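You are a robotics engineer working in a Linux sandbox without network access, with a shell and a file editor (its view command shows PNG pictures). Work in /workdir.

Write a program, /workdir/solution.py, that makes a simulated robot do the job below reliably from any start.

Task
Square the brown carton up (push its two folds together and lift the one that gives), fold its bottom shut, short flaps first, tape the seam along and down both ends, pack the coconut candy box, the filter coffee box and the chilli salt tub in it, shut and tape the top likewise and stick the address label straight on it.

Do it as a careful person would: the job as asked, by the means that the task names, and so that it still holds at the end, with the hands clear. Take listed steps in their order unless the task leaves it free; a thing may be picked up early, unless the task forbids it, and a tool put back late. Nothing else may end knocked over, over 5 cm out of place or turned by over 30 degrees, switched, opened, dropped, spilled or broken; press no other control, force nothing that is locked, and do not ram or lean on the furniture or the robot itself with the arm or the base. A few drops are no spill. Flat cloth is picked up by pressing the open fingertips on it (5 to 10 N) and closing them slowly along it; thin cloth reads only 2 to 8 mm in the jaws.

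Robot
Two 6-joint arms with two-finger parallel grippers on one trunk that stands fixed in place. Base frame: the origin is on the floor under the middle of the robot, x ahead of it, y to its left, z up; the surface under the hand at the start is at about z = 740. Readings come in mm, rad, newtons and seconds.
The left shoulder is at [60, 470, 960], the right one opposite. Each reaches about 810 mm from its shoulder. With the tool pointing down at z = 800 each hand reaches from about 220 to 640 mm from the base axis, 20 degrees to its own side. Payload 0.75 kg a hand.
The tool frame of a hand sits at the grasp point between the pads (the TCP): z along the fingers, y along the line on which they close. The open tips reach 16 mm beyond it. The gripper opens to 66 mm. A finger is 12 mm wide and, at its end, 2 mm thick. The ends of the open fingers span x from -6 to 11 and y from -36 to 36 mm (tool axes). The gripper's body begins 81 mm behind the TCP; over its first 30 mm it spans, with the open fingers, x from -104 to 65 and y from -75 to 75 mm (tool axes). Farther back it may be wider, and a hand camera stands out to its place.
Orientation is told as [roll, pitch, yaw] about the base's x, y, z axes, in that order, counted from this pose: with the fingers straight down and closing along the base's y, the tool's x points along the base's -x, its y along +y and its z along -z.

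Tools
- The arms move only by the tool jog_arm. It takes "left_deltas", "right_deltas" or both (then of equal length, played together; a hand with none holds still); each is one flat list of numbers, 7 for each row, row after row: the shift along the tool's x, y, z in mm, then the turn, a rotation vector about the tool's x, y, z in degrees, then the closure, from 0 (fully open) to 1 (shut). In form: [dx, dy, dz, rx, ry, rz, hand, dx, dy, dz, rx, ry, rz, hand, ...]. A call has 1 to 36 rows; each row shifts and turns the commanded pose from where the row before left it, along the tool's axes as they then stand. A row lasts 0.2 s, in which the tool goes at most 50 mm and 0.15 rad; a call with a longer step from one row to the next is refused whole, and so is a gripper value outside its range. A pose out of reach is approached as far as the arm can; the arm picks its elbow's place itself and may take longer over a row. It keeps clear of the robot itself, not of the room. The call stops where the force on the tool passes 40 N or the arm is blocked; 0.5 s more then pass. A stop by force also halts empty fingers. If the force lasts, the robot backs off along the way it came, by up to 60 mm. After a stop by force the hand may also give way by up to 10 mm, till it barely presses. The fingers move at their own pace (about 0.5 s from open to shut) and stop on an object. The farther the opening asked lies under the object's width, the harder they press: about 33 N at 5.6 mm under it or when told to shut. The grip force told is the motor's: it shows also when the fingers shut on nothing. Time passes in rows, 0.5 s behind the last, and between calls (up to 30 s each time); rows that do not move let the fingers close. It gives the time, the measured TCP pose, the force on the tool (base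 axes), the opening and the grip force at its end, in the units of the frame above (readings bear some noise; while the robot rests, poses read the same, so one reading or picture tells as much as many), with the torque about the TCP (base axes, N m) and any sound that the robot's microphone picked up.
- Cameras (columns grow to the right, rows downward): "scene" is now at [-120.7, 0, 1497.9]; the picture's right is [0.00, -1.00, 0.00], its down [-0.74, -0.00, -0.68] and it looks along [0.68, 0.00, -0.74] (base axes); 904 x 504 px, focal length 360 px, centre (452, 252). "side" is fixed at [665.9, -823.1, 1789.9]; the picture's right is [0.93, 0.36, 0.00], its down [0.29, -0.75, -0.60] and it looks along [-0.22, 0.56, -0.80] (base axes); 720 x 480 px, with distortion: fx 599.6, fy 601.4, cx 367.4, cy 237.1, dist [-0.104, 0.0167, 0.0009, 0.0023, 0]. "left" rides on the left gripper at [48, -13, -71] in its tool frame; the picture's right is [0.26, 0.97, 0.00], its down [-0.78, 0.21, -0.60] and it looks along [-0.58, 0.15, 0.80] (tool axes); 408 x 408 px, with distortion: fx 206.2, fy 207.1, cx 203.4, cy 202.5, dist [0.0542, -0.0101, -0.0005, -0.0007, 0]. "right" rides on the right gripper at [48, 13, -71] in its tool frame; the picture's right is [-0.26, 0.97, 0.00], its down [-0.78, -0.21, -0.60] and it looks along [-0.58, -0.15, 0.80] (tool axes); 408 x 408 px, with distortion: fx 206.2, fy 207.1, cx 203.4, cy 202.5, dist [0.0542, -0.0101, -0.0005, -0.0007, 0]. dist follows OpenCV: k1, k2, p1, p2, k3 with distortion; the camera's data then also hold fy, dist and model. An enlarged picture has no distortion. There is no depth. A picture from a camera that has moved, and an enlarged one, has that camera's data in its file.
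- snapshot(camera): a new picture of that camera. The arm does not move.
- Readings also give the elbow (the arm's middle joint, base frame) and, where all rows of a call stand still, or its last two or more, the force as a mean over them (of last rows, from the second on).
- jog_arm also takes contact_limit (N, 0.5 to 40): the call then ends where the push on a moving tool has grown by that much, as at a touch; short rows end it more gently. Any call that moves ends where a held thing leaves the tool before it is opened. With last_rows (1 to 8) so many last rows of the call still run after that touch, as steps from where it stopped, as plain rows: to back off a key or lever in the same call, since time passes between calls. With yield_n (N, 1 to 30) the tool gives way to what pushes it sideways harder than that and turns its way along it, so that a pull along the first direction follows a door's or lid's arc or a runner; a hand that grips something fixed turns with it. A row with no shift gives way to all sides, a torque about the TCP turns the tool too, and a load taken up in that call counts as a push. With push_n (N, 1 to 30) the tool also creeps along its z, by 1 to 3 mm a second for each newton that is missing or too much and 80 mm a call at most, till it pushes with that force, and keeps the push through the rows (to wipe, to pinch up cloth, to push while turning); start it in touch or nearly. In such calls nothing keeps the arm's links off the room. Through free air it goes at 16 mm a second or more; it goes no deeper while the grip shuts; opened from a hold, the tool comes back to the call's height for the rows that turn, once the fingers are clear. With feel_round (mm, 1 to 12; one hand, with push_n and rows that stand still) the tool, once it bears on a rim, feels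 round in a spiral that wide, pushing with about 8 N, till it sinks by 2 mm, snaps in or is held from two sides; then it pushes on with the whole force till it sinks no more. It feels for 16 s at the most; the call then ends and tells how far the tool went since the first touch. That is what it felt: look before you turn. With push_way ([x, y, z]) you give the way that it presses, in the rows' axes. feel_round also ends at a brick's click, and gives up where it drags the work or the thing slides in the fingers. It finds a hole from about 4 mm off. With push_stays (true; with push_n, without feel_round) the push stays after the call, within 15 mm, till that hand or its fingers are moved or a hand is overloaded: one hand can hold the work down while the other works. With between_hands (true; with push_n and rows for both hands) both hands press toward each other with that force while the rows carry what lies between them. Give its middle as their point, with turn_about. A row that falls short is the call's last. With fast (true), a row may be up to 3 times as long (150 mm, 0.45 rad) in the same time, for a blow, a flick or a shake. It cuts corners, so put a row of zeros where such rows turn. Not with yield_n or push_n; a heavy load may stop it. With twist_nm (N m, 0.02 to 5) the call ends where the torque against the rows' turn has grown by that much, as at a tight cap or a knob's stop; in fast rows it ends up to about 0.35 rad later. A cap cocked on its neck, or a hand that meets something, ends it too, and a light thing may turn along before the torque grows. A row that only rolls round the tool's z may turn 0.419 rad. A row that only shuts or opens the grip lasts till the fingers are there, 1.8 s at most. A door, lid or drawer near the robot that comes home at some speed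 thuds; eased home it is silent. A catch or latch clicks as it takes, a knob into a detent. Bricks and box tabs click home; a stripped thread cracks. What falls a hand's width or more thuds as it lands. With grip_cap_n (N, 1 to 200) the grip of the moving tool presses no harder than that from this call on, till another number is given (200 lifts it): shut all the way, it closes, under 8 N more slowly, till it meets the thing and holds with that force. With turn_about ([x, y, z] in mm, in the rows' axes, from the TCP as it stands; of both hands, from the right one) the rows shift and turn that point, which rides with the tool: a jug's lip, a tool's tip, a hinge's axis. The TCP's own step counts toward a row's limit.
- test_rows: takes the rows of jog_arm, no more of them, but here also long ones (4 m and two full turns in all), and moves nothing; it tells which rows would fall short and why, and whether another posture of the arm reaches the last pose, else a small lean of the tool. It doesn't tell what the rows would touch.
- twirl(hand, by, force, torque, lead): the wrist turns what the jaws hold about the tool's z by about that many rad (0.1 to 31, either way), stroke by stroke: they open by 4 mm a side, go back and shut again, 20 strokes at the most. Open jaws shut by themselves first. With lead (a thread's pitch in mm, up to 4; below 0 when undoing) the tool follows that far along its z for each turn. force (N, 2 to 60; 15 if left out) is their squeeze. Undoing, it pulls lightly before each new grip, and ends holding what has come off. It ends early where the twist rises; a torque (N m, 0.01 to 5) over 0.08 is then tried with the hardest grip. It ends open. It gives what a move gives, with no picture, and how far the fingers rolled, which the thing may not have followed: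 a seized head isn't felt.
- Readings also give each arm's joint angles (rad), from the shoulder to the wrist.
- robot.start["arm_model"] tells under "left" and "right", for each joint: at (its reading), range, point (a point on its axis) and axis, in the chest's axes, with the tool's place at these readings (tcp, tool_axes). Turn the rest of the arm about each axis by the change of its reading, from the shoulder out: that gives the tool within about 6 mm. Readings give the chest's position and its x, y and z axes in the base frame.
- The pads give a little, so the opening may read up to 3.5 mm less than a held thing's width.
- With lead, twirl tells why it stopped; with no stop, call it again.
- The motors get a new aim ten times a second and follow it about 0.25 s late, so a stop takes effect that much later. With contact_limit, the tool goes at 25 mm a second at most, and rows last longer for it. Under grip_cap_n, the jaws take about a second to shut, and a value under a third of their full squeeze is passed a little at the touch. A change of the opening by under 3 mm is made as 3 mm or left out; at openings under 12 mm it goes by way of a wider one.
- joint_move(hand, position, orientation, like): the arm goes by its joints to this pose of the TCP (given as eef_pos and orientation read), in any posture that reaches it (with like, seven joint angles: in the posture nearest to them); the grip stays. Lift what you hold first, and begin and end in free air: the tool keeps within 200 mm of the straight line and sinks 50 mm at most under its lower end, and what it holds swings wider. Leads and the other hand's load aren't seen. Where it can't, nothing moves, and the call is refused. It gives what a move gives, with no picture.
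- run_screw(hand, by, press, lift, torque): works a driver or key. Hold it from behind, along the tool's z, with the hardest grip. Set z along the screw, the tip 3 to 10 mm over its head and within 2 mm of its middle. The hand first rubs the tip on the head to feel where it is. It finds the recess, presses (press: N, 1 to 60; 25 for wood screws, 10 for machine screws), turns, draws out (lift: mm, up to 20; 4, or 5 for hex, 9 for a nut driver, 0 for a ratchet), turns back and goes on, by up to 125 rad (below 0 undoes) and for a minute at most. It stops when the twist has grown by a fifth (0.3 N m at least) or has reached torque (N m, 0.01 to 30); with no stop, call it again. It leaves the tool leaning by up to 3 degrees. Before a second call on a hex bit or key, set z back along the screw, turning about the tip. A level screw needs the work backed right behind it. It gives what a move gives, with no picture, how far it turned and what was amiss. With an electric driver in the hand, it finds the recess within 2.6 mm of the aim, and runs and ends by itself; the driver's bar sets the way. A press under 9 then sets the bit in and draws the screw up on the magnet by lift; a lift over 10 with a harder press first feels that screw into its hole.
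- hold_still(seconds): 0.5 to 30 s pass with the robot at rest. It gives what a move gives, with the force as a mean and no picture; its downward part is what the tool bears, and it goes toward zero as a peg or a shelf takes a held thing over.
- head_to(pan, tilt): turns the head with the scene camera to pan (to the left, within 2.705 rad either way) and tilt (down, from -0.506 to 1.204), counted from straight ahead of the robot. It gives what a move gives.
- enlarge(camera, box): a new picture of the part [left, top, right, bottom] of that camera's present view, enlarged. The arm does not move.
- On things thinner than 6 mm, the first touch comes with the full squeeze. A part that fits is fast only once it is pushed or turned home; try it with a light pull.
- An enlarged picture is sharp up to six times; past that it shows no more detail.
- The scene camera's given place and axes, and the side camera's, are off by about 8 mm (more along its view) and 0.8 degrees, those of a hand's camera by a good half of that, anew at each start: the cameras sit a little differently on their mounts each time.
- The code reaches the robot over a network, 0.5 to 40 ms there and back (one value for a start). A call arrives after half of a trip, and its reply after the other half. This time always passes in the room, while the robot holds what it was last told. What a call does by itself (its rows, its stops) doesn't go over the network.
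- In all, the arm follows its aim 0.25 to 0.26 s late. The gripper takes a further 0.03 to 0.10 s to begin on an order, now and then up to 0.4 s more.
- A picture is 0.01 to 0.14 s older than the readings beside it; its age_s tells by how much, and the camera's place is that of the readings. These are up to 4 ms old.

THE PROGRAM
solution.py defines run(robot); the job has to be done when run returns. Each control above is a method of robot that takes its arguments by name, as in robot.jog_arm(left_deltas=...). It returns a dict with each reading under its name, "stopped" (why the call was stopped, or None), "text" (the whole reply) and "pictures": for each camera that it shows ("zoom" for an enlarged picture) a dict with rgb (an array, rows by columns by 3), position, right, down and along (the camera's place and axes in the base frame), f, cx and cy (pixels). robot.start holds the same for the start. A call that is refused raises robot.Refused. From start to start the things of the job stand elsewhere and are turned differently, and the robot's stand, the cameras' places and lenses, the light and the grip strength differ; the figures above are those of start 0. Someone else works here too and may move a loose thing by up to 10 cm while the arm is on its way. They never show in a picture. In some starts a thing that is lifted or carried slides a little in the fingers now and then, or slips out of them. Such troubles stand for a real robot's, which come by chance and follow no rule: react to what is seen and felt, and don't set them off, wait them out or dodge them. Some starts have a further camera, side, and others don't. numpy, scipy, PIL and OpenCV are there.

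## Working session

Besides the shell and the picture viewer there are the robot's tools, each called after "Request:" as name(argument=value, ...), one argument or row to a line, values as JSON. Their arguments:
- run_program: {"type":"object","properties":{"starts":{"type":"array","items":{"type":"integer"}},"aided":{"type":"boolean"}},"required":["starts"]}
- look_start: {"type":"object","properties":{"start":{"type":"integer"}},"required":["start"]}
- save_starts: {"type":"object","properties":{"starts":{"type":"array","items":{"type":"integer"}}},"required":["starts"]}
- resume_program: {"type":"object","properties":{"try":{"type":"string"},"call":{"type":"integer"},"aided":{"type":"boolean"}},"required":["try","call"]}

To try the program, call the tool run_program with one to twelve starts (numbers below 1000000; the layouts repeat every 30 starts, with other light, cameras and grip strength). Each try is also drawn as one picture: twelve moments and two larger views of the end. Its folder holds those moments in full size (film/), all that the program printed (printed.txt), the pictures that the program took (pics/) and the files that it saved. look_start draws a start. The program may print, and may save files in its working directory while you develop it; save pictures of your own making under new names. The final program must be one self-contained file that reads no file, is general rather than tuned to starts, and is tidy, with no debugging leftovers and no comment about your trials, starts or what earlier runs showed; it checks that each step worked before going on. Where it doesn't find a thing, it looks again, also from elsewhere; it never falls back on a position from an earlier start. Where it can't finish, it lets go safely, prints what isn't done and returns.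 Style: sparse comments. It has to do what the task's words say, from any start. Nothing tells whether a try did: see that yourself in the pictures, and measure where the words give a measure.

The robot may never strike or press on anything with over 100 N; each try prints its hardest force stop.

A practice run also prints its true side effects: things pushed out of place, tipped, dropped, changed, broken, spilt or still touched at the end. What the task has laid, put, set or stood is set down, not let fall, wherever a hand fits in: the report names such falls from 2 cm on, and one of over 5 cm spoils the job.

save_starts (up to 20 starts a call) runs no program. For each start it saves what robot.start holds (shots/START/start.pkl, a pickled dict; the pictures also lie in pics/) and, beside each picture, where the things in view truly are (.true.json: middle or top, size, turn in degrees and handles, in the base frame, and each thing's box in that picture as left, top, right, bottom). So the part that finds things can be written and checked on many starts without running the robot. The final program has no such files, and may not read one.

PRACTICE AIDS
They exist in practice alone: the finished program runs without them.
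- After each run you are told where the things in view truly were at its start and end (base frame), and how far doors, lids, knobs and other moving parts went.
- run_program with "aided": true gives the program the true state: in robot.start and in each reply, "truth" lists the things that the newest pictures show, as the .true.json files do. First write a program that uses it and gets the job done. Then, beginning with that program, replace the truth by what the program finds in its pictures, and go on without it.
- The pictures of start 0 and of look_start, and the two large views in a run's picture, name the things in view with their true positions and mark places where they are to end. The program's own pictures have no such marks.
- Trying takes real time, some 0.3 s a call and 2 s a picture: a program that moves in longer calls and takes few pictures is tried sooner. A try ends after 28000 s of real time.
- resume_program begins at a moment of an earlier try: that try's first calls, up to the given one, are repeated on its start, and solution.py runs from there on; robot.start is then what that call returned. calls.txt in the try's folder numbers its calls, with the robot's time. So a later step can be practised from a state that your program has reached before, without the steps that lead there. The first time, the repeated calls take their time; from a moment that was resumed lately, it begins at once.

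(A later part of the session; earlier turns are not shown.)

```bash
cd /workdir && cat src/c_vision.py src/d_start.py
```

```text
# ---------------------------------------------------------------- shapes

TABLE, WORK_Y = 740, -235
HALF_LENGTH, HALF_WIDTH, BOARD, FLAP = 110, 80, 3, 80
LONG_HINGE, SHORT_HINGE = 51, 47
STRAIGHT, SHUT = (0, 0, 0, 0), (90, 90, 90, 90)

GUN_HEIGHT = 769
GRIP, ROLLER = vec(-85, -17, 0), vec(140, -50, 0)
GUN_HANDLE = cuboid((-153, -23), (-28, -6), (-16, 16))
GUN_ROLL = cylinder(35, 9, 54, (-24, 24))
GUN_DISC = cylinder(35, 9, 33, (24,))
GUN_ROLLER = cylinder(140, -50, 12.5, (-26, 26))

LABEL_HEIGHT = 815
LABEL = cuboid((-57, 57), (-38, 38), (0,))

Good = namedtuple('Good', 'name colour length width height axis')
CANDY = Good('coconut candy box', 'green', 110, 50, 34, None)
COFFEE = Good('filter coffee box', 'red', 90, 52, 40, None)
TUB = Good('chilli salt tub', 'card', 54, 54, 46, 'z')
GOODS = CANDY, TUB, COFFEE

HAND_BODY = np.vstack([cuboid((-37, 20), range(-75, 76, 30), (-75, -97)), cuboid((-100, -70), (-22, 22), (-94,)),
                       cuboid((-113, 60), (-22, 22), (-117,)), cuboid((60,), (0,), (-75,)), cuboid((-35, 35), (-35, 35), (-140, -200))])
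FINGER_SECTIONS = (0, 6, 2, 16), (-4, 9, 7, 6), (-8, 12, 12, -4), (-17, 20, 22, -27), (-27, 27, 26, -50)


class Pose(namedtuple('Pose', 'P R')):
    def at(self, x, y, z):
        return self.P + self.R @ vec(x, y, z)

    def place(self, points):
        return self.P + points @ self.R.T

    @property
    def yaw(self):
        return heading(self.R[:, 1]) - 90


def on_its_side(good):
    return good._replace(width=good.height, height=good.width, axis=good.axis and 'y')


def good_shape(good):
    x, y, z = (vec(-.5, .5) * size for size in good[2:5])
    if good.axis == 'z':
        return cylinder(0, 0, x[1], z)
    return cylinder(0, 0, x[1], y) @ Rx(90) if good.axis else cuboid(x, y, z)


def carton_shape(corner, upper, lower):
    """The panels of the carton: y along its length, z along the tube; flaps in the order far, left, near, right."""
    across = vec(sin(corner), -cos(corner), 0) * HALF_WIDTH
    corners = [across - Y * HALF_LENGTH, across + Y * HALF_LENGTH, Y * HALF_LENGTH - across, -Y * HALF_LENGTH - across]
    panels = []
    for i, hinge in enumerate((LONG_HINGE, SHORT_HINGE) * 2):
        a, b = corners[i], corners[(i + 1) % 4]
        along = unit(b - a)
        out = vec(along[1], -along[0], 0)
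        edge = np.array([a - along * 2, b + along * 2])
        panels.append(np.vstack([edge + Z * z + out * t for z in (hinge, -hinge) for t in (0, BOARD)]))
        edge = np.array([a + along * 2, b - along * 2])
        for up, fold in ((Z, upper[i]), (-Z, lower[i])):
            way, face = up * cos(fold) - out * sin(fold), out * cos(fold) + up * sin(fold)
            panels.append(np.vstack([edge + up * hinge + way * r + face * t for r in (0, FLAP) for t in (0, BOARD)]))
    return np.array(panels)


def lying_shape(x, y, yaw, corner, tilt=0):
    """The carton on its side, by the middle of the wall that it lies on; tilt lifts it about its left fold."""
    R = Rz(yaw) @ Rx(-tilt)
    fold = vec(x, y, TABLE + BOARD) + Rz(yaw) @ Y * HALF_LENGTH
    centre = fold + R @ vec(0, -HALF_LENGTH - HALF_WIDTH * cos(corner), HALF_WIDTH * sin(corner))
    return Pose(centre, R @ Ry(-90)).place(carton_shape(corner, STRAIGHT, STRAIGHT))


def hand_points(way):
    fingers = [cuboid((back, front), vec(-1, 1) * (way.gap / 2 + thick), (z,)) for back, front, thick, z in FINGER_SECTIONS]
    return Pose(way.P - way.R @ TIP, way.R).place(np.vstack([*fingers, HAND_BODY]))


def clearance(points, blocks):
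    """How near the points come to the blocks (pose, half sizes)."""
    beyond = [np.abs((points - pose.P) @ pose.R) - half for pose, half in blocks]
    return min((np.linalg.norm(np.maximum(d, 0), axis=1) + np.minimum(d.max(1), 0)).min() for d in beyond)


def finger_shape(side, gap, length=1., margin=0.):
    tip = cuboid((-margin, 6 + margin), (-margin, 1 + margin), (16 + margin,))
    root = cuboid((-9 - margin, 14 + margin), (-margin, 9.5 + margin), (-8,))
    return (np.vstack([tip, tip + (root - tip) * length]) + Y * gap / 2) * vec(1, side, 1)


# ---------------------------------------------------------------- vision

def find_table_colour(rgb):
    """The table is the bluest thing in view."""
    logs = np.log(cv2.GaussianBlur(rgb.astype(np.float32), (0, 0), 1.5) + 4).reshape(-1, 3)
    logs = logs[logs[:, 2] > np.percentile(logs[:, 2], 80) - .6]
    blue = logs[:, 2] - logs[:, 0]
    return np.median(logs[blue > np.percentile(blue, 97) - .15], 0)


class Sight:
    """A picture with its camera; colours are judged against the blue of the table."""

    def __init__(self, picture, error, table_colour=None):
        self.rgb, self.picture = picture['rgb'], picture
        self.focal, self.centre = picture['f'], vec(picture['cx'], picture['cy'])
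        self.table_colour, self.classes = table_colour, None
        self.correct(error)

    def correct(self, error):
        axes = np.array([self.picture[k] for k in ('right', 'down', 'along')], float)
        self.origin, self.axes = vec(*self.picture['position']) + error[:3] @ axes, rot(error[3:]) @ axes

    def project(self, P):
        d = (P - self.origin) @ self.axes.T
        return self.centre + self.focal * d[..., :2] / d[..., 2:]

    def scale(self, P):
        return self.focal / ((P - self.origin) @ self.axes[2])

    def ground(self, u, z):
        ray = np.concatenate([(u - self.centre) / self.focal, np.ones_like(u[..., :1])], -1) @ self.axes
        return self.origin + ray * (z - self.origin[2]) / ray[..., 2:]

    def colour(self, *names):
        if self.classes is None:
            logs = np.log(cv2.GaussianBlur(self.rgb.astype(np.float32), (0, 0), .8) + 4)
            r, light, b = np.moveaxis(logs - self.table_colour, -1, 0)
            r, b = r - light, b - light
            red = (r > .55) & (b > np.interp(r, (.55, .72, 1.4), (-.42, -.7, -1.04)))
            white = (self.rgb.min(2) > 235) | (light > .25) & (b - r < -.28) & (r > .08) & (r < .4) & (b > -.36)
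            card = ~red & ((r > .36) & (b < np.where(light > -.5, -.45, -.64)) | (light > .15) & (r > .15) & (b < -.36))
            self.classes = {'table': ~white & (b - r > -.28) & (b > -.25) & (r > -.2), 'green': (r < .02) & (b < -.42),
                            'red': red, 'white': white, 'card': card, 'orange': card & (r > .74) & (b < -.95)}
        return np.any([self.classes[name] for name in names], 0)

    def tint(self, points):
        """The median hue about these points, whatever the light's strength."""
        u = self.project(points).astype(np.float32)[None]
        logs = np.log(cv2.remap(self.rgb, u[..., 0], u[..., 1], cv2.INTER_LINEAR)[0] + 4.)
        return np.median(logs[:, ::2] - logs[:, 1:2], 0)

    def blobs(self, mask, z, least):
        """Patches of at least that many mm2 at height z, largest first: (area, points on that plane)."""
        mask = cv2.morphologyEx(mask.astype(np.uint8), cv2.MORPH_OPEN, np.ones((3, 3)))
        found = []
        for contour in cv2.findContours(mask, cv2.RETR_EXTERNAL, cv2.CHAIN_APPROX_NONE)[0]:
            points = self.ground(contour[:, 0].astype(float), z)
            area = cv2.contourArea(points[:, :2].astype(np.float32))
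            if area > least:
                found.append((area, points))
        return sorted(found, key=lambda blob: -blob[0])

    def draw(self, parts, size=None, corner=0, zoom=1):
        """The silhouette of convex parts, in the picture or in a window of it."""
        mask = np.zeros(size or self.rgb.shape[:2], np.uint8)
        for part in parts:
            u = (self.project(part) - corner) * zoom
            cv2.fillConvexPoly(mask, cv2.convexHull((u * 16).astype(np.int32)), 1, cv2.LINE_8, 4)
        return mask.astype(np.float32)

    def share(self, parts, *names):
        """Which part of the silhouette has one of these colours."""
        mask = self.draw(parts)
        return float((mask * self.colour(*names)).sum() / max(mask.sum(), 1))

    def fit(self, layers, starts, steps, rounds=5, doubt=None):
        """Find the parameters for which the silhouettes cover most of their own colours and least of others.

        layers: (parameters -> convex parts, own colours, other colours). doubt: how far the parameters may
        lie from the start. Gives the parameters and how well they fit, 1 at best.
        """
        u = self.project(np.vstack([part for shape, _, _ in layers for s in starts for part in shape(*s)]))
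        margin = 20 + .15 * np.ptp(u, axis=0).max()
        corner, extent = u.min(0) - margin, np.ptp(u, axis=0) + 2 * margin
        zoom = 360 / math.sqrt(extent.prod())
        size = tuple(int(n) for n in extent * zoom)
        weights = [cv2.warpAffine(self.colour(*own).astype(np.float32) - self.colour(*other),
                                  np.c_[np.eye(2), -corner] * zoom, size).ravel() for _, own, other in layers]

        def masks(x):
            return [self.draw(shape(*x), size[::-1], corner, zoom).ravel() for shape, _, _ in layers]

        def gain(x, start):
            total = sum(m @ w for m, w in zip(masks(x), weights))
            return total if doubt is None else total - 20 * (((x - start) / doubt) ** 2).sum()

        def climb(x, start, steps, rounds):
            best, moves = gain(x, start), list(np.diag(steps))
            for _ in range(rounds):
                for _ in range(12):
                    origin = x
                    for move in moves + [None]:
                        move = x - origin if move is None else move
                        for sign in (1, -1):
                            while move.any() and (value := gain(x + sign * move, start)) > best:
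                                x, best = x + sign * move, value
                    if x is origin:
                        break
                moves = [move / 2 for move in moves]
            return best, x, start

        steps = vec(*steps)
        _, x, start = max((climb(vec(*s), vec(*s), steps, 1) for s in starts), key=lambda o: o[0])
        x = climb(x, start, steps / 2, rounds - 1)[1]
        right, known, area = np.sum([(m @ w, m @ np.abs(w), m.sum()) for m, w in zip(masks(x), weights)], 0)
        return x, float(right / max(known, .3 * area, 1))

    def fingertips(self, way, reach):
        """Where the two fingertips of a hand at about `way` show: (side, pixel) for those seen clearly."""
        hand = Pose(way.P - way.R @ TIP, way.R)
        bright = cv2.GaussianBlur(self.rgb, (0, 0), 1).max(2).astype(np.float32)
        dark = 1 / (1 + np.exp((bright - .62 * min(np.percentile(bright, 70), 170)) / 6))
        scale = self.scale(way.P)
        n, span = int(36 * scale), int(reach * scale)
        scores, expected = [], []
        for side in (1, -1):
            u = self.project(hand.at(TIP[0], side * way.gap / 2, TIP[2]))
            finger, halo, longer = (self.draw([hand.place(finger_shape(side, way.gap, *size))], (2 * n + 1,) * 2, u - n)
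                                    for size in ((1, 0), (.9, 3.5), (1.8, 0)))
            halo *= 1 - longer
            patch = cv2.getRectSubPix(dark, (2 * (n + span) + 1,) * 2, tuple(u))
            scores.append(cv2.matchTemplate(patch, finger / finger.sum() - halo / halo.sum(), cv2.TM_CCORR))
            expected.append(u)
        slack = np.ones((int(8 * scale) | 1,) * 2, np.uint8)
        near = np.zeros_like(scores[0])
        near[cv2.minMaxLoc(sum(cv2.dilate(s, slack) for s in scores))[3][::-1]] = 1
        peaks = [cv2.minMaxLoc(s * cv2.dilate(near, slack)) for s in scores]
        return [(side, u + peak[3] - span) for side, u, peak in zip((1, -1), expected, peaks) if peak[1] > .78]


def middle(points):
    return vec(*cv2.minAreaRect(points[:, :2].astype(np.float32))[0])


def find_lying(sight, guess, free):
    """The carton on its side: x, y, yaw, corner angle, tilt; `free` says which of them are sought."""
    def filled(x):
        full = vec(*guess[0])
        full[free] = x
        full[3] = np.clip(full[3], 0, 137)
        return full

    def shape(*x):
        return lying_shape(*filled(x))

    x, quality = sight.fit([(shape, ['card'], ['table'])], [vec(*g)[free] for g in guess], vec(8, 8, 4, 6, 3)[free])
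    print(f'q{quality:.2f}', end=' ')  # DEV
    if quality < .9:
        raise Failed('the carton is not seen lying on the table')
    return filled(x)


def find_flat(sight):
    for _, points in sight.blobs(sight.colour('card'), TABLE + 9, 40000):
        x, y = middle(points)
        guess = [(*(vec(x, y, 0) + Rz(yaw) @ Y * HALF_WIDTH)[:2], yaw, 2, 0) for yaw in (-50, -25, 0, 25, 50)]
        return find_lying(sight, guess, [0, 1, 2])[:3]
    raise Failed('the flat carton is not seen')


def fit_good(sight, good, starts, floor, others):
    def pose(x, y, yaw):
        return Pose(vec(x, y, floor + good.height / 2), Rz(yaw))

    layer = lambda *x: [pose(*x).place(good_shape(good))], [good.colour], others
    x, quality = sight.fit([layer], starts, (4, 4, 8 * (good.axis != 'z')))
    return pose(*x), quality


def find_good(sight, good, ignored):
    """The good as it stands or lies, and its pose."""
    hidden = cv2.dilate(sight.draw(ignored), np.ones((11, 11))) > 0
    mask = cv2.morphologyEx((sight.colour(good.colour) & ~hidden).astype(np.uint8), cv2.MORPH_CLOSE, np.ones((5, 5)))
    options = []
    for area, outline in sight.blobs(mask, TABLE + good.height / 2, .4 * good.length * good.width):
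        if area > 3 * good.length * good.width or good.axis and sight.share([outline], 'orange') < .03:
            continue
        patch = sight.draw([outline])
        for form, bonus in ((good, 0), (on_its_side(good), -.1)):
            starts = [(*middle(outline), yaw) for yaw in range(0, 180, 180 if form.axis == 'z' else 30)]
            pose, quality = fit_good(sight, form, starts, TABLE, ['table'])
            drawn = sight.draw([pose.place(good_shape(form))])
            common = (patch * drawn).sum()
            options.append((quality * common / patch.sum() * (common / drawn.sum()) ** .4 + bonus, form, pose))
    quality, form, pose = max(options, key=lambda o: o[0], default=(0, None, None))
    print('good', good.colour, vec(*[o[0] for o in options]).round(2), end=' ')  # DEV
    if quality < .72:
        raise Failed(f'the {good.name} is not seen')
    return form, pose


def find_gun(sight):
    def pose(x, y, yaw):
        return Pose(vec(x, y, GUN_HEIGHT) - Rz(yaw) @ vec(35, 9, 0), Rz(yaw))

    def layer(part, own, others):
        return lambda *x: [pose(*x).place(part)], own, others

    layers = [layer(GUN_HANDLE, ['red'], ['table']), layer(GUN_ROLL, ['card', 'red'], ['table']), layer(GUN_DISC, ['red'], ['card'])]
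    for area, outline in sight.blobs(sight.colour('red'), GUN_HEIGHT + 24, 1500):
        if area < 5000 and sight.share([cylinder(*middle(outline), 52, (GUN_HEIGHT + 24,))], 'card') > .3:
            x, quality = sight.fit(layers, [(*middle(outline), yaw) for yaw in range(-60, 91, 15)], (6, 6, 4))
            if quality > .85 and sight.share(layers[0][0](*x), 'red') > .25:
                return pose(*x)
    raise Failed('the tape gun is not seen')


def find_label(sight, z, wanted):
    mask = cv2.morphologyEx(sight.colour('white').astype(np.uint8), cv2.MORPH_CLOSE, np.ones((7, 7)))
    for area, outline in sight.blobs(mask, z, 5000):
        centre, size, angle = cv2.minAreaRect(outline[:, :2].astype(np.float32))
        if abs(max(size) - 114) < 14 and abs(min(size) - 76) < 10 and wanted(vec(*centre)):
            return Pose(vec(*centre, z), Rz(wrap(angle + 90 * (size[1] > size[0]), 180)))
    raise Failed('the label is not seen')


def find_table_edge(sight):
    """The x of the table's near edge where the carton is worked on; the blue rim below it shows 20 mm nearer."""
    xs, ys = np.mgrid[150:450:2., -620:350:10.]
    u = sight.project(np.dstack([xs, ys, np.full_like(xs, TABLE)])).astype(np.float32)
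    blue = cv2.remap(sight.colour('table').astype(np.uint8), u[..., 0], u[..., 1], cv2.INTER_NEAREST)
    solid = cv2.erode(blue, np.ones((5, 1), np.uint8))
    seen = solid.any(0)
    if seen.sum() < 20:
        raise Failed('the table is not seen')
    lines = [xs[solid.argmax(0), 0][seen] - slope * (ys[0, seen] - WORK_Y) for slope in np.linspace(-.2, .2, 41)]
    edges = max(lines, key=lambda e: (np.abs(e - np.percentile(e, 25)) < 4).sum())
    return float(np.percentile(edges, 25)) + 16


# ---------------------------------------------------------------- finding the bearings

HEAD = -.06, .87
SHOWING = [(0, .4, 2.8, -.8, -1.5, -.8), (.1, -.2, 2.4, -1.7, -1.3, -.1), (-.1, .5, 1.9, -1.9, -1.5, -.2),
           (.7, .8, 1.3, -1.9, -1.2, .2), (1, .9, 1.1, -1.3, -1, -.1), (1, .7, 1.6, -.7, -.8, .2),
           (1, .9, .8, 1.2, 1, -1.8), (.4, .1, 1.8, .6, 1.6, -1.8)]
EXPECTED_ERROR = np.r_[6, 6, 9, .01, .01, .01, np.tile(np.r_[vec(1.4, .6, .6, 3.5, .9, 3.5) * DEG, 3, 3, 3], 2)]
RESTING = vec(0, 1.2, 0)


def assume(rig, x):
    rig.camera_error, rig.left.zero, rig.left.mount, rig.right.zero, rig.right.mount = np.split(
        x * EXPECTED_ERROR, (6, 12, 15, 21))


def adjust(job):
    """Solve for the camera's mounting and the arms' errors, from the fingertips seen and the table touched."""
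    rig = job.rig

    def misses(x):
        assume(rig, x)
        out = []
        for side, motors, gap, picture, finger, pixel in job.sightings:
            arm, sight = getattr(rig, side), Sight(picture, rig.camera_error)
            way = arm.way_at(motors + arm.zero)
            out += list((sight.project(way.P + way.R[:, 1] * finger * gap / 2) - pixel) / sight.scale(way.P))
        for side, motors in job.touches:
            arm = getattr(rig, side)
            way = arm.way_at(motors + arm.zero)
            out += [way.P[2] - 3 * abs(way.R[2, 0]) - TABLE] * 3
        return np.r_[out, x * .7]

    plans = [arm.plan - arm.zero for arm in rig.arms]
    for loss in ('soft_l1', 'cauchy'):
        job.errors = least_squares(misses, job.errors, loss=loss, f_scale=3, max_nfev=12).x
    spread = np.median(np.abs(misses(job.errors)[:-len(job.errors)]))
    for arm, plan in zip(rig.arms, plans):
        arm.plan = plan + arm.zero
        arm.goal = arm.way_at(arm.plan)
    rig.wide.correct(rig.camera_error)
    print('cal', len(job.sightings), spread.round(2), rig.camera_error[:3].round(1), *[f'{(a.zero / DEG).round(1)} {a.mount.round(1)}' for a in rig.arms]) if job.touches else 0  # DEV
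    return spread


def calibrate(job):
    """Show the fingertips to the scene camera in several postures."""
    rig = job.rig
    rig.park()
    rig.face(*HEAD)
    rig.table_colour = find_table_colour(rig.wide.rgb)
    shots = []
    for arm in rig.arms:
        poses = np.array(SHOWING) * JOINT_SIGN[arm.side]
        arm.jump(np.r_[PARKED, poses[0, 3:]])
        for q in poses:
            arm.jump(q)
            shots.append((arm, arm.motors, arm.gap, rig.look(arm.now.P, 230)))
        arm.park()
        arm.jump(np.r_[PARKED, RESTING])
    for reach in (45, 15, 6):
        job.sightings = []
        for arm, motors, gap, sight in shots:
            sight.correct(rig.camera_error)
            job.sightings += [(arm.side, motors, gap, dict(sight.picture, rgb=None), *tip)
                              for tip in sight.fingertips(arm.way_at(motors + arm.zero).opened(gap), reach)]
        if min(sum(s[0] == arm.side for s in job.sightings) for arm in rig.arms) < 7:
            raise Failed('the fingertips are not seen')
        spread = adjust(job)
    if spread > 2:
        raise Failed('the pictures of the fingertips do not agree')


def touch_table(job):
    """Lower both hands until they rest on the table, and correct the arms' heights by that."""
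    rig = job.rig
    heights = {arm: [arm.now.P[2]] for arm in rig.arms}
    for _ in range(14):
        rig.play({arm: [arm.goal.moved(-Z * 2.5)] for arm in heights})
        for arm, zs in list(heights.items()):
            zs.append(arm.now.P[2])
            if len(zs) > 3 and zs[-4] - zs[-1] < 2.2:
                job.touches += [(arm.side, arm.motors)] * bool(zs[-1] < TABLE + 8.5)
                print('touch', arm.side, vec(*zs).round(1), 'aim', arm.goal.P[2].round(1), end='; ')  # DEV
                del heights[arm]
        if not heights:
            return adjust(job)
    raise Failed('the table is not felt')


def search(rig, find, near=None, height=260):
    """Look for a thing about the place where it should be, then everywhere, then with the arms and the head moved."""
    if near is not None:
        try:
            return find(rig.look(near, height))
        except Failed:
            pass
    try:
        return find(rig.look(vec(430, -80, TABLE), 760))
    except Failed:
        pass
    for pan in (.3, -.4):
        rig.face(pan, HEAD[1])
        try:
            return find(rig.look(vec(430, 700 * pan, TABLE), 760))
        except Failed as failure:
            reason = failure
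        finally:
            rig.face(*HEAD)
    raise reason


class Job:
    """What is known of the things, and how often the present step has been tried."""

    def __init__(self, rig):
        self.rig, self.left, self.right = rig, rig.left, rig.right
        self.edge = self.work = self.lying = self.box = self.label = None
        self.gun = self.gun_home = self.gun_left = None
        self.goods, self.packed, self.sightings, self.touches = {}, {}, [], []
        self.errors = np.zeros(len(EXPECTED_ERROR))
        self.folded, self.tries = False, 0


def obstacles(job, but=None):
    """Blocks to keep clear of: goods, the label and its feeder, the tape gun and the standing carton."""
    gun, label = job.gun_home, job.label
    blocks = [(pose, vec(*good[2:5]) / 2) for good, pose in job.goods.items() if good != but]
    blocks += [(label, vec(58, 39, 4)), (Pose(label.at(26, 0, -35), label.R), vec(61, 62, 38)),
               (Pose(gun.at(0, -25, 0), gun.R), vec(155, 22, 18))]
    blocks += [(Pose(gun.at(35, 9, 0), Rz(a)), vec(54, 22, 26)) for a in (0, 45, 90, 135)]
    return blocks + [(job.box, vec(88, 118, 135))] * bool(job.box)


def see_flat(job):
    x, y, yaw = search(job.rig, find_flat)
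    job.lying = vec(x, y, yaw, 2, 0)
    return Pose(vec(x, y, TABLE), Rz(yaw))


def see_label(job):
    near = job.label and job.label.P
    job.label = search(job.rig, lambda sight: find_label(sight, LABEL_HEIGHT, lambda p: p[1] > -50), near)
    return job.label


def see_goods(job):
    """Look for the goods that are not packed yet."""
    carton = job.box.place(carton_shape(90, STRAIGHT, SHUT)) if job.box else lying_shape(*job.lying)
    ignored = [*carton, job.gun_home.place(np.vstack([GUN_HANDLE, GUN_ROLL]))]
    known = {good.name: pose.P for good, pose in job.goods.items()}
    job.goods = dict(search(job.rig, lambda sight: find_good(sight, good, ignored), known.get(good.name))
                     for good in GOODS if good.name not in job.packed)


def survey(job):
    rig = job.rig
    calibrate(job)
    job.edge = search(rig, find_table_edge)
    job.work = vec(np.clip(job.edge + 90, 365, 410), WORK_Y, TABLE)
    job.gun_home = job.gun_left = search(rig, find_gun)
    see_flat(job)
    see_label(job)
    see_goods(job)
    compare(job); print('edge', job.edge)  # DEV
```

```bash
cd /workdir && cat src/e_erect.py src/f_close.py
```

```text
# ---------------------------------------------------------------- squaring the carton up

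CRACKED = 10


def see_lying(job, corners, free=(0, 1, 2, 3)):
    guess = [np.r_[job.lying[:3], corner, 0] for corner in corners]
    job.lying = find_lying(job.rig.look(vec(job.lying[0], job.lying[1] - 40, TABLE + 60), 420), guess, list(free))
    print('lying', job.lying.round(1), truth_lying(job))  # DEV
    return Pose(vec(*job.lying[:2], TABLE), Rz(job.lying[2])), job.lying[3]


def at_folds(flat, force, angle, lean, radius=164):
    """The left fingertips at the left fold, the right ones at the right fold when its wall has risen by that angle."""
    anchor, P = flat.at(0, 113, 0), flat.at(0, -110 - radius * cos(angle), 1 + radius * sin(angle))
    return (Way(anchor, flat.R @ frame(vec(0, -sin(24), -cos(24)), -X), 0, flat.R @ vec(0, -force, -6)),
            Way(P, flat.R @ aimed(90, 90 - lean), 0, unit(anchor - P) * force))


def beside_folds(flat, by, z):
    return [Way(w.P + flat.R @ vec(0, by * s, z), w.R, 0) for w, s in zip(at_folds(flat, 0, 0, 28), (1, -1))]


def roomiest_place(job):
    def worth(P):
        flat = Pose(P, np.eye(3))
        outline = flat.place(cuboid(range(-131, 132, 26), (113, -274), (5,)))
        room = clearance(np.vstack([outline, *map(hand_points, beside_folds(flat, 12, 0))]), obstacles(job))
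        return min(room, 20) - abs(P[1] + 130) / 20 - abs(P[0] - job.work[0] - 10) / 10

    xs = np.arange(max(335, job.edge + 80), 425, 10)
    return max((vec(x, y, TABLE) for x in xs for y in range(-220, -59, 5)), key=worth)


def make_room(job):
    """Slide the flat carton, under two fingertips, to where both folds can be got at."""
    rig, goal = job.rig, roomiest_place(job)
    print('goal', goal, [round(clearance(hand_points(w), obstacles(job))) for w in beside_folds(Pose(goal, np.eye(3)), 12, 0)])  # DEV

    def presses(pose, z, force=ZERO):
        return (Way(pose.at(0, 80, z), pose.R @ aimed(-60, 55), 0, force),
                Way(pose.at(0, -225, z), pose.R @ aimed(45, 70), 0, force))

    for attempt in range(4):
        flat = see_flat(job)
        print('flat', job.lying.round(1), truth_lying(job))  # DEV
        if norm(flat.P - goal) < 12 + 6 * attempt and abs(flat.yaw) < 4 + 2 * attempt:
            return
        stations = [Pose(flat.P + (goal - flat.P) * u, Rz(flat.yaw * (1 - u))) for u in np.linspace(0, 1, 5)]
        drag = unit(goal - flat.P) * 2.5
        ways = [presses(flat, 130), presses(flat, 45)]
        rig.enter(ways + [presses(s, 8) for s in stations])
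        rig.both(ways[1])
        if norm(see_flat(job).P - flat.P) < 15:
            rig.both(presses(flat, 8), presses(flat, 8, -Z * 8), step=12)
            rig.both(*[presses(s, 8, drag - Z * 8) for s in stations], step=12, turn=.05, hold=1)
            rig.both(presses(stations[-1], 25), step=15)
        rig.both([Way(arm.goal.P + Z * 110) for arm in rig.arms])
        rig.park()
    raise Failed('the flat carton did not slide')


def crack(job):
    """Push the two folds together and lift the right one until the walls have parted."""
    rig, left = job.rig, job.left
    flat = see_flat(job)

    def pairs(*stages):
        return [at_folds(flat, *stage) for stage in stages]

    rig.enter([beside_folds(flat, 14, 130), beside_folds(flat, 14, 0), *pairs((0, 12, 4), (0, 66, 15))])
    rig.both(beside_folds(flat, 14, 45))
    if norm(see_flat(job).P - flat.P) > 8:
        raise Failed('the carton has been moved')
    rig.both(beside_folds(flat, 14, 12), step=15)
    if not job.touches:
        touch_table(job)
        rig.both([Way(arm.now.P + Z * 3) for arm in rig.arms])
        flat = see_flat(job)
    rig.both(beside_folds(flat, 12, 2.5), beside_folds(flat, -2, 2), *pairs((10, 0, 28)), step=4)
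    print('pushed', lags(job))  # DEV
    rig.both(*pairs((10, 12, 28)), step=10)
    for sweep in range(6):
        rig.both(*pairs(*[(16 + 2 * sweep, 12, lean) for lean in np.linspace(30, 4, 16)[::1 - sweep % 2 * 2]]), turn=.05)
        print('sweep', sweep, lags(job))  # DEV
        if left.now.P[1] < left.goal.P[1] - 18:
            break
        if see_lying(job, (2, 8, 15), range(5))[1] > 8:
            rig.both(*pairs((12, 25, 15), (8, 40, 15), (6, 55, 15), (5, 66, 15)), step=15, hold=8)
            print('top', lags(job), truth_lying(job))  # DEV
            rig.both(*pairs((5, 55, 15), (4, 40, 15), (3, 28, 15), (0, 24, 15, 185)), step=15)
            job.right.shift(flat.R @ vec(0, -20, 30))
            if see_lying(job, (2, 20, 35, 50))[1] < CRACKED:
                raise Failed('the carton fell flat again')
            return
    rig.both(*pairs((5, 0, 28)), beside_folds(flat, 14, 10), step=10)
    raise Failed('the folds did not give')


def notch(wall, angle, dip, beyond=0, push=0, gap=56):
    """The right hand with the raised fold between its fingertips; wall: the pose of the wall on the table."""
    R = wall.R @ frame(vec(0, cos(dip), -sin(dip)), -X)
    slope = max(angle, dip)
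    out = wall.R @ vec(0, -cos(slope), sin(slope))
    fold = wall.at(0, -110 - (163 + beyond) * cos(angle), 10 + (163 + beyond) * sin(angle))
    P = fold + R[:, 1] * gap / 2 - out * gap * cos(dip) / sin(slope)
    return Way(P, R, gap, wall.R @ vec(0, sin(angle), cos(angle)) * push)


def square(job):
    """Raise the wall past upright, so that it springs back to square."""
    rig, left, right = job.rig, job.left, job.right
    start, corner = see_lying(job, (job.lying[3],))
    goal = vec(job.work[0] + 10, WORK_Y - 5, TABLE)

    def wall(u):
        return Pose(start.P + (goal - start.P) * u, Rz(start.yaw * (1 - u)))

    def prop(u, angle, lean, z, away=0):
        R = wall(u).R @ frame(vec(0, -sin(lean), -cos(lean)), -X)
        return Way(wall(u).at(0, 113 + away - z * cos(angle) / sin(angle), z), R, 0, wall(u).R @ Y * -3 * (not away))

    stages = (40, 0, 24, 2), (55, 0, 24, 2), (66, 0, 28, 6), (68, 1, 28, 9), (76, 1, 38, 14), (90, 1, 45, 20)
    rise = [(prop(u, angle, lean, z), notch(wall(u), angle, 55, 0, 2)) for angle, u, lean, z in stages if angle > min(corner, 60)]
    over = [notch(wall(1), angle, 55 + (angle - 90) / 3) for angle in np.linspace(100, 136, 5)]
    back = [notch(wall(1), angle, 58, beyond) for angle, beyond in ((122, 5), (110, 10), (95, 20), (85, 35), (75, 70))]
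    first = notch(start, corner, 62)
    near = first.moved(start.R @ vec(0, -30, 15))
    if left.parked:
        left.enter([prop(0, 90, 24, 130, 40), prop(0, 90, 24, 10, 25)] + [pair[0] for pair in rise])
        left.go(prop(0, 90, 24, 10, 25))
    else:
        right.shift(Z * 60)
    right.enter([near.moved(Z * 70), first] + [pair[1] for pair in rise] + over + back)
    rig.both((prop(0, 90, 24, 2, 3), near))
    right.go(first, step=15)
    rig.both(*rise, step=15)
    print('risen', lags(job), truth_lying(job))  # DEV
    drop = right.bear_down(4)
    print('drop', drop, lags(job))  # DEV
    rig.both((prop(1, 90, 45, 40, 25), over[0].moved(drop)), step=10)
    left.shift(vec(0, 105, 115))
    right.go(*[way.moved(drop) for way in over[1:]], step=15)
    rig.wait(8)
    print('over', lags(job), truth_lying(job))  # DEV
    right.go(*back, step=15)
    job.lying[:3] = *goal[:2], 0
    if abs(see_lying(job, (45, 75, 90, 105))[1] - 90) > 12:
        raise Failed('the carton is not square')


def square_up(job):
    if not job.tries or see_lying(job, (2, 20, 45, 70, 95))[1] < CRACKED:
        make_room(job)
        crack(job)
    if abs(job.lying[3] - 90) > 8:
        square(job)


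# ---------------------------------------------------------------- standing and turning the carton

INVERTED, UPRIGHT = TABLE + LONG_HINGE + FLAP, TABLE + LONG_HINGE + BOARD


def see_box(job, upper, corner=90):
    """Where the standing carton is; job.box holds the guess, `upper` the folds of its upper flaps."""
    z = job.box.P[2]
    lower = STRAIGHT if z == INVERTED else SHUT

    def shape(x, y, yaw, angle=corner):
        return Pose(vec(x, y, z), Rz(yaw)).place(carton_shape(angle, upper, lower))

    def find(sight):
        count = 3 if corner else 4
        starts = [(*job.box.P[:2] + d, job.box.yaw, 90)[:count] for d in ((0, 0), (40, 0), (-40, 0), (0, 40), (0, -40))]
        x, quality = sight.fit([(shape, ['card'], ['table'])], starts, (8, 8, 4, 4)[:count])
        print('box', x.round(1), round(quality, 2), truth_box(job))  # DEV
        if quality < .88:
            raise Failed('the standing carton is not seen')
        return x

    x = search(job.rig, find, job.box.P + Z * 20, 440)
    job.box = Pose(vec(*x[:2], z), Rz(x[2]))
    return job.box


def unmoved(job, upper):
    before = job.box
    box = see_box(job, upper)
    if norm(box.P - before.P) > 10 or abs(box.yaw - before.yaw) > 5:
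        raise Failed('the carton has been moved')


def at_ends(pose, reach, dip, roll, gap=58):
    """Both hands before the end walls; roll turns them about the carton's length."""
    return tuple(Way(pose.at(0, s * reach, 0), pose.R @ Ry(roll) @ aimed(-90 * s, dip), gap) for s in (1, -1))


def squeezing(pair, force):
    towards = unit(pair[1].P - pair[0].P) * force
    return pair[0].pushing(towards), pair[1].pushing(-towards)


def stand(job):
    """Squeeze the end walls and roll the carton on to its top flaps."""
    rig = job.rig
    wall, corner = see_lying(job, (job.lying[3],))
    start = wall.at(0, -123 * cos(corner), 123)
    end = vec(job.work[0] + 40, job.work[1], INVERTED)

    def held(u, reach=112, up=0):
        return at_ends(Pose(start + (end - start) * u + Z * up, Rz(wall.yaw * (1 - u))), reach, 5, 90 * u - 90)

    carry = [held(0, up=60)] + [held(u, up=90) for u in np.linspace(0, 1, 7)[1:]]
    rig.withdraw()
    rig.enter([held(0, 175, 120), held(0, 140)] + carry + [held(1, 170, 40)])
    if norm(see_lying(job, (corner,))[0].P - wall.P) > 10:
        raise Failed('the carton has been moved')
    rig.both(held(0, 145, 20), held(0, 130))
    rig.both(held(0), squeezing(held(0), 16), step=10, hold=1)
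    print('squeeze', lags(job), truth_box(job))  # DEV
    rig.both(*[squeezing(pair, 16) for pair in carry], step=20, turn=.1)
    print('rolled', lags(job), truth_box(job))  # DEV
    rig.both(squeezing(held(1, up=-6), 16), step=10, hold=1)
    print('down', lags(job), truth_box(job))  # DEV
    rig.both(held(1, up=-6), held(1, 125, -6), step=8)
    rig.both(held(1, 190, 60))
    job.box = Pose(vec(*job.work[:2], INVERTED), np.eye(3))
    see_box(job, STRAIGHT, None)


# ---------------------------------------------------------------- folding the flaps

LID = LONG_HINGE + BOARD


def on_flap(box, out, angle, radius, aside=ZERO):
    """A point on the outside of the upper flap whose wall faces `out`."""
    hinge = out * vec(HALF_WIDTH, HALF_LENGTH, 0) + Z * (LONG_HINGE if out[0] else SHORT_HINGE)
    return box.at(*hinge + (Z * cos(angle) - out * sin(angle)) * radius + (out * cos(angle) + Z * sin(angle)) * BOARD + aside)


def fold_short_flaps(job):
    rig, box = job.rig, job.box

    def pair(angle, radius, force=0):
        dip = 20 + max(0, angle - 20) / 4
        return tuple(Way(on_flap(box, Y * s, angle, radius), box.R @ aimed(-90 * s, dip), 60,
                         box.R @ vec(0, s * cos(angle), sin(angle)) * -force) for s in (1, -1))

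    fold = [pair(0, 62), pair(20, 62, 3), pair(40, 62, 3), pair(60, 50, 3), pair(80, 50, 3), pair(100, 50, 3)]
    rig.enter([pair(-45, 95), pair(-15, 65)] + fold)
    unmoved(job, STRAIGHT)
    rig.both(pair(-15, 65))
    rig.both(*fold, step=12)
    rig.wait(3)
    print('shorts', lags(job), truth_box(job))  # DEV
    short = max(arm.now.P[2] - arm.goal.P[2] for arm in rig.arms)
    rig.both(pair(70, 50), pair(30, 62), pair(-20, 80), step=20)
    if short > 12:
        raise Failed('the short flaps did not go down')


def crease(job):
    """Pinch the right short flap against its wall, so that it stays level by itself."""
    right, box = job.right, job.box

    def way(lean, depth, inside, gap=OPEN):
        return Way(box.at(0, inside - HALF_LENGTH - 1, SHORT_HINGE - depth), box.R @ frame(vec(0, sin(lean), -cos(lean)), -X), gap)

    down = [way(5, -95, 25), way(5, -45, 25), way(5, 0, 22), way(15, 20, 20), way(20, 32, 16, 60)]
    right.enter(down)
    right.go(*down[1:], step=14)
    right.go(way(20, 32, 12, 40), way(20, 32, 12, 18), hold=3)
    job.rig.wait(5)
    print('crease', lags(job), truth_box(job))  # DEV
    pinched = right.gap
    right.go(way(20, 32, 16), hold=2)
    right.go(*down[-2::-1], step=20)
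    if pinched > 28:
        raise Failed('the short flap did not crease')


def holding_flaps(box, height=0):
    return Way(box.at(0, 78, LID + height), box.R @ aimed(-90, 30), OPEN)


def fold_long_flaps(job):
    """The left hand, astride the near flap, keeps the left short flap level until the far flap lies on it."""
    rig, left, right, box = job.rig, job.left, job.right, job.box

    def astride(y, z, gap=56):
        return Way(box.at(-68, y, SHORT_HINGE + z), box.R @ aimed(-90, 25), gap)

    def far(angle, radius, force=0):
        return Way(on_flap(box, X, angle, radius, Y * 40), box.R @ aimed(120, 50), 0,
                   box.R @ vec(cos(angle), 0, sin(angle)) * -force)

    def near(angle, radius, force=0):
        return Way(on_flap(box, -X, angle, radius, Y * 78 + X * OPEN / 2), box.R @ aimed(-90, 30), OPEN,
                   box.R @ vec(-cos(angle), 0, sin(angle)) * -force)

    fold = [(0, 66, 0), (15, 66, 5), (40, 62, 5), (65, 54, 5), (90, 47, 8)]
    right.enter([far(-20, 130), far(-20, 72)] + [far(*f) for f in fold])
    pin = astride(76, 0, 40)
    left.go(astride(150, 70), astride(80, 62))
    left.go(astride(76, 0), pin, pin.pushing(-Z * 12), step=12, hold=1)
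    print('pin', lags(job), truth_box(job))  # DEV
    right.go(far(-20, 72))
    rig.both(*[(pin.pushing(box.R @ X * force * cos(angle) - Z * 12), far(angle, radius, force))
               for angle, radius, force in fold], step=12, hold=1)
    print('far', lags(job), truth_box(job))  # DEV
    if right.now.P[2] - right.goal.P[2] > 12:
        right.go(far(40, 66), far(-5, 75), far(-20, 130), step=15)
        left.go(pin, astride(76, 30, 44), astride(78, 66, 44), astride(150, 70), step=15)
        raise Failed('the far long flap did not go down')
    left.go(pin, astride(76, 30, 44), astride(78, 66, 44), step=15)
    job.folded = True
    rig.both(*[(near(angle, radius, force), far(*fold[-1]).pushing(box.R @ X * -force * cos(angle) - Z * 10))
               for angle, radius, force in fold], step=12, hold=1)
    print('near', lags(job), truth_box(job))  # DEV
    left.go(holding_flaps(box).pushing(-Z * 14))
    right.go(far(*fold[-1][:2]), far(60, 70), far(60, 70).moved(vec(0, -140, 50)))
    print('held', lags(job), truth_box(job))  # DEV


def hold_flaps(job):
    """Press both long flaps down from above, unless the left hand is on them already."""
    left = job.left
    if left.parked:
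        box = see_box(job, (70, 90, 70, 90))
        left.enter([holding_flaps(box, 100).moved(Y * 100), holding_flaps(box, 80), holding_flaps(box)])
        left.go(holding_flaps(box, 70))
        left.go(holding_flaps(box), holding_flaps(box).pushing(-Z * 14), step=10, hold=1)
    if left.now.P[2] - left.goal.P[2] > 10:
        raise Failed('the long flaps do not lie flat')


def shut(job):
    if not job.folded:
        see_box(job, STRAIGHT)
        fold_short_flaps(job)
        see_box(job, (0, 55, 0, 55))
        crease(job)
        see_box(job, (0, 55, 0, 90))
        fold_long_flaps(job)
    hold_flaps(job)
```

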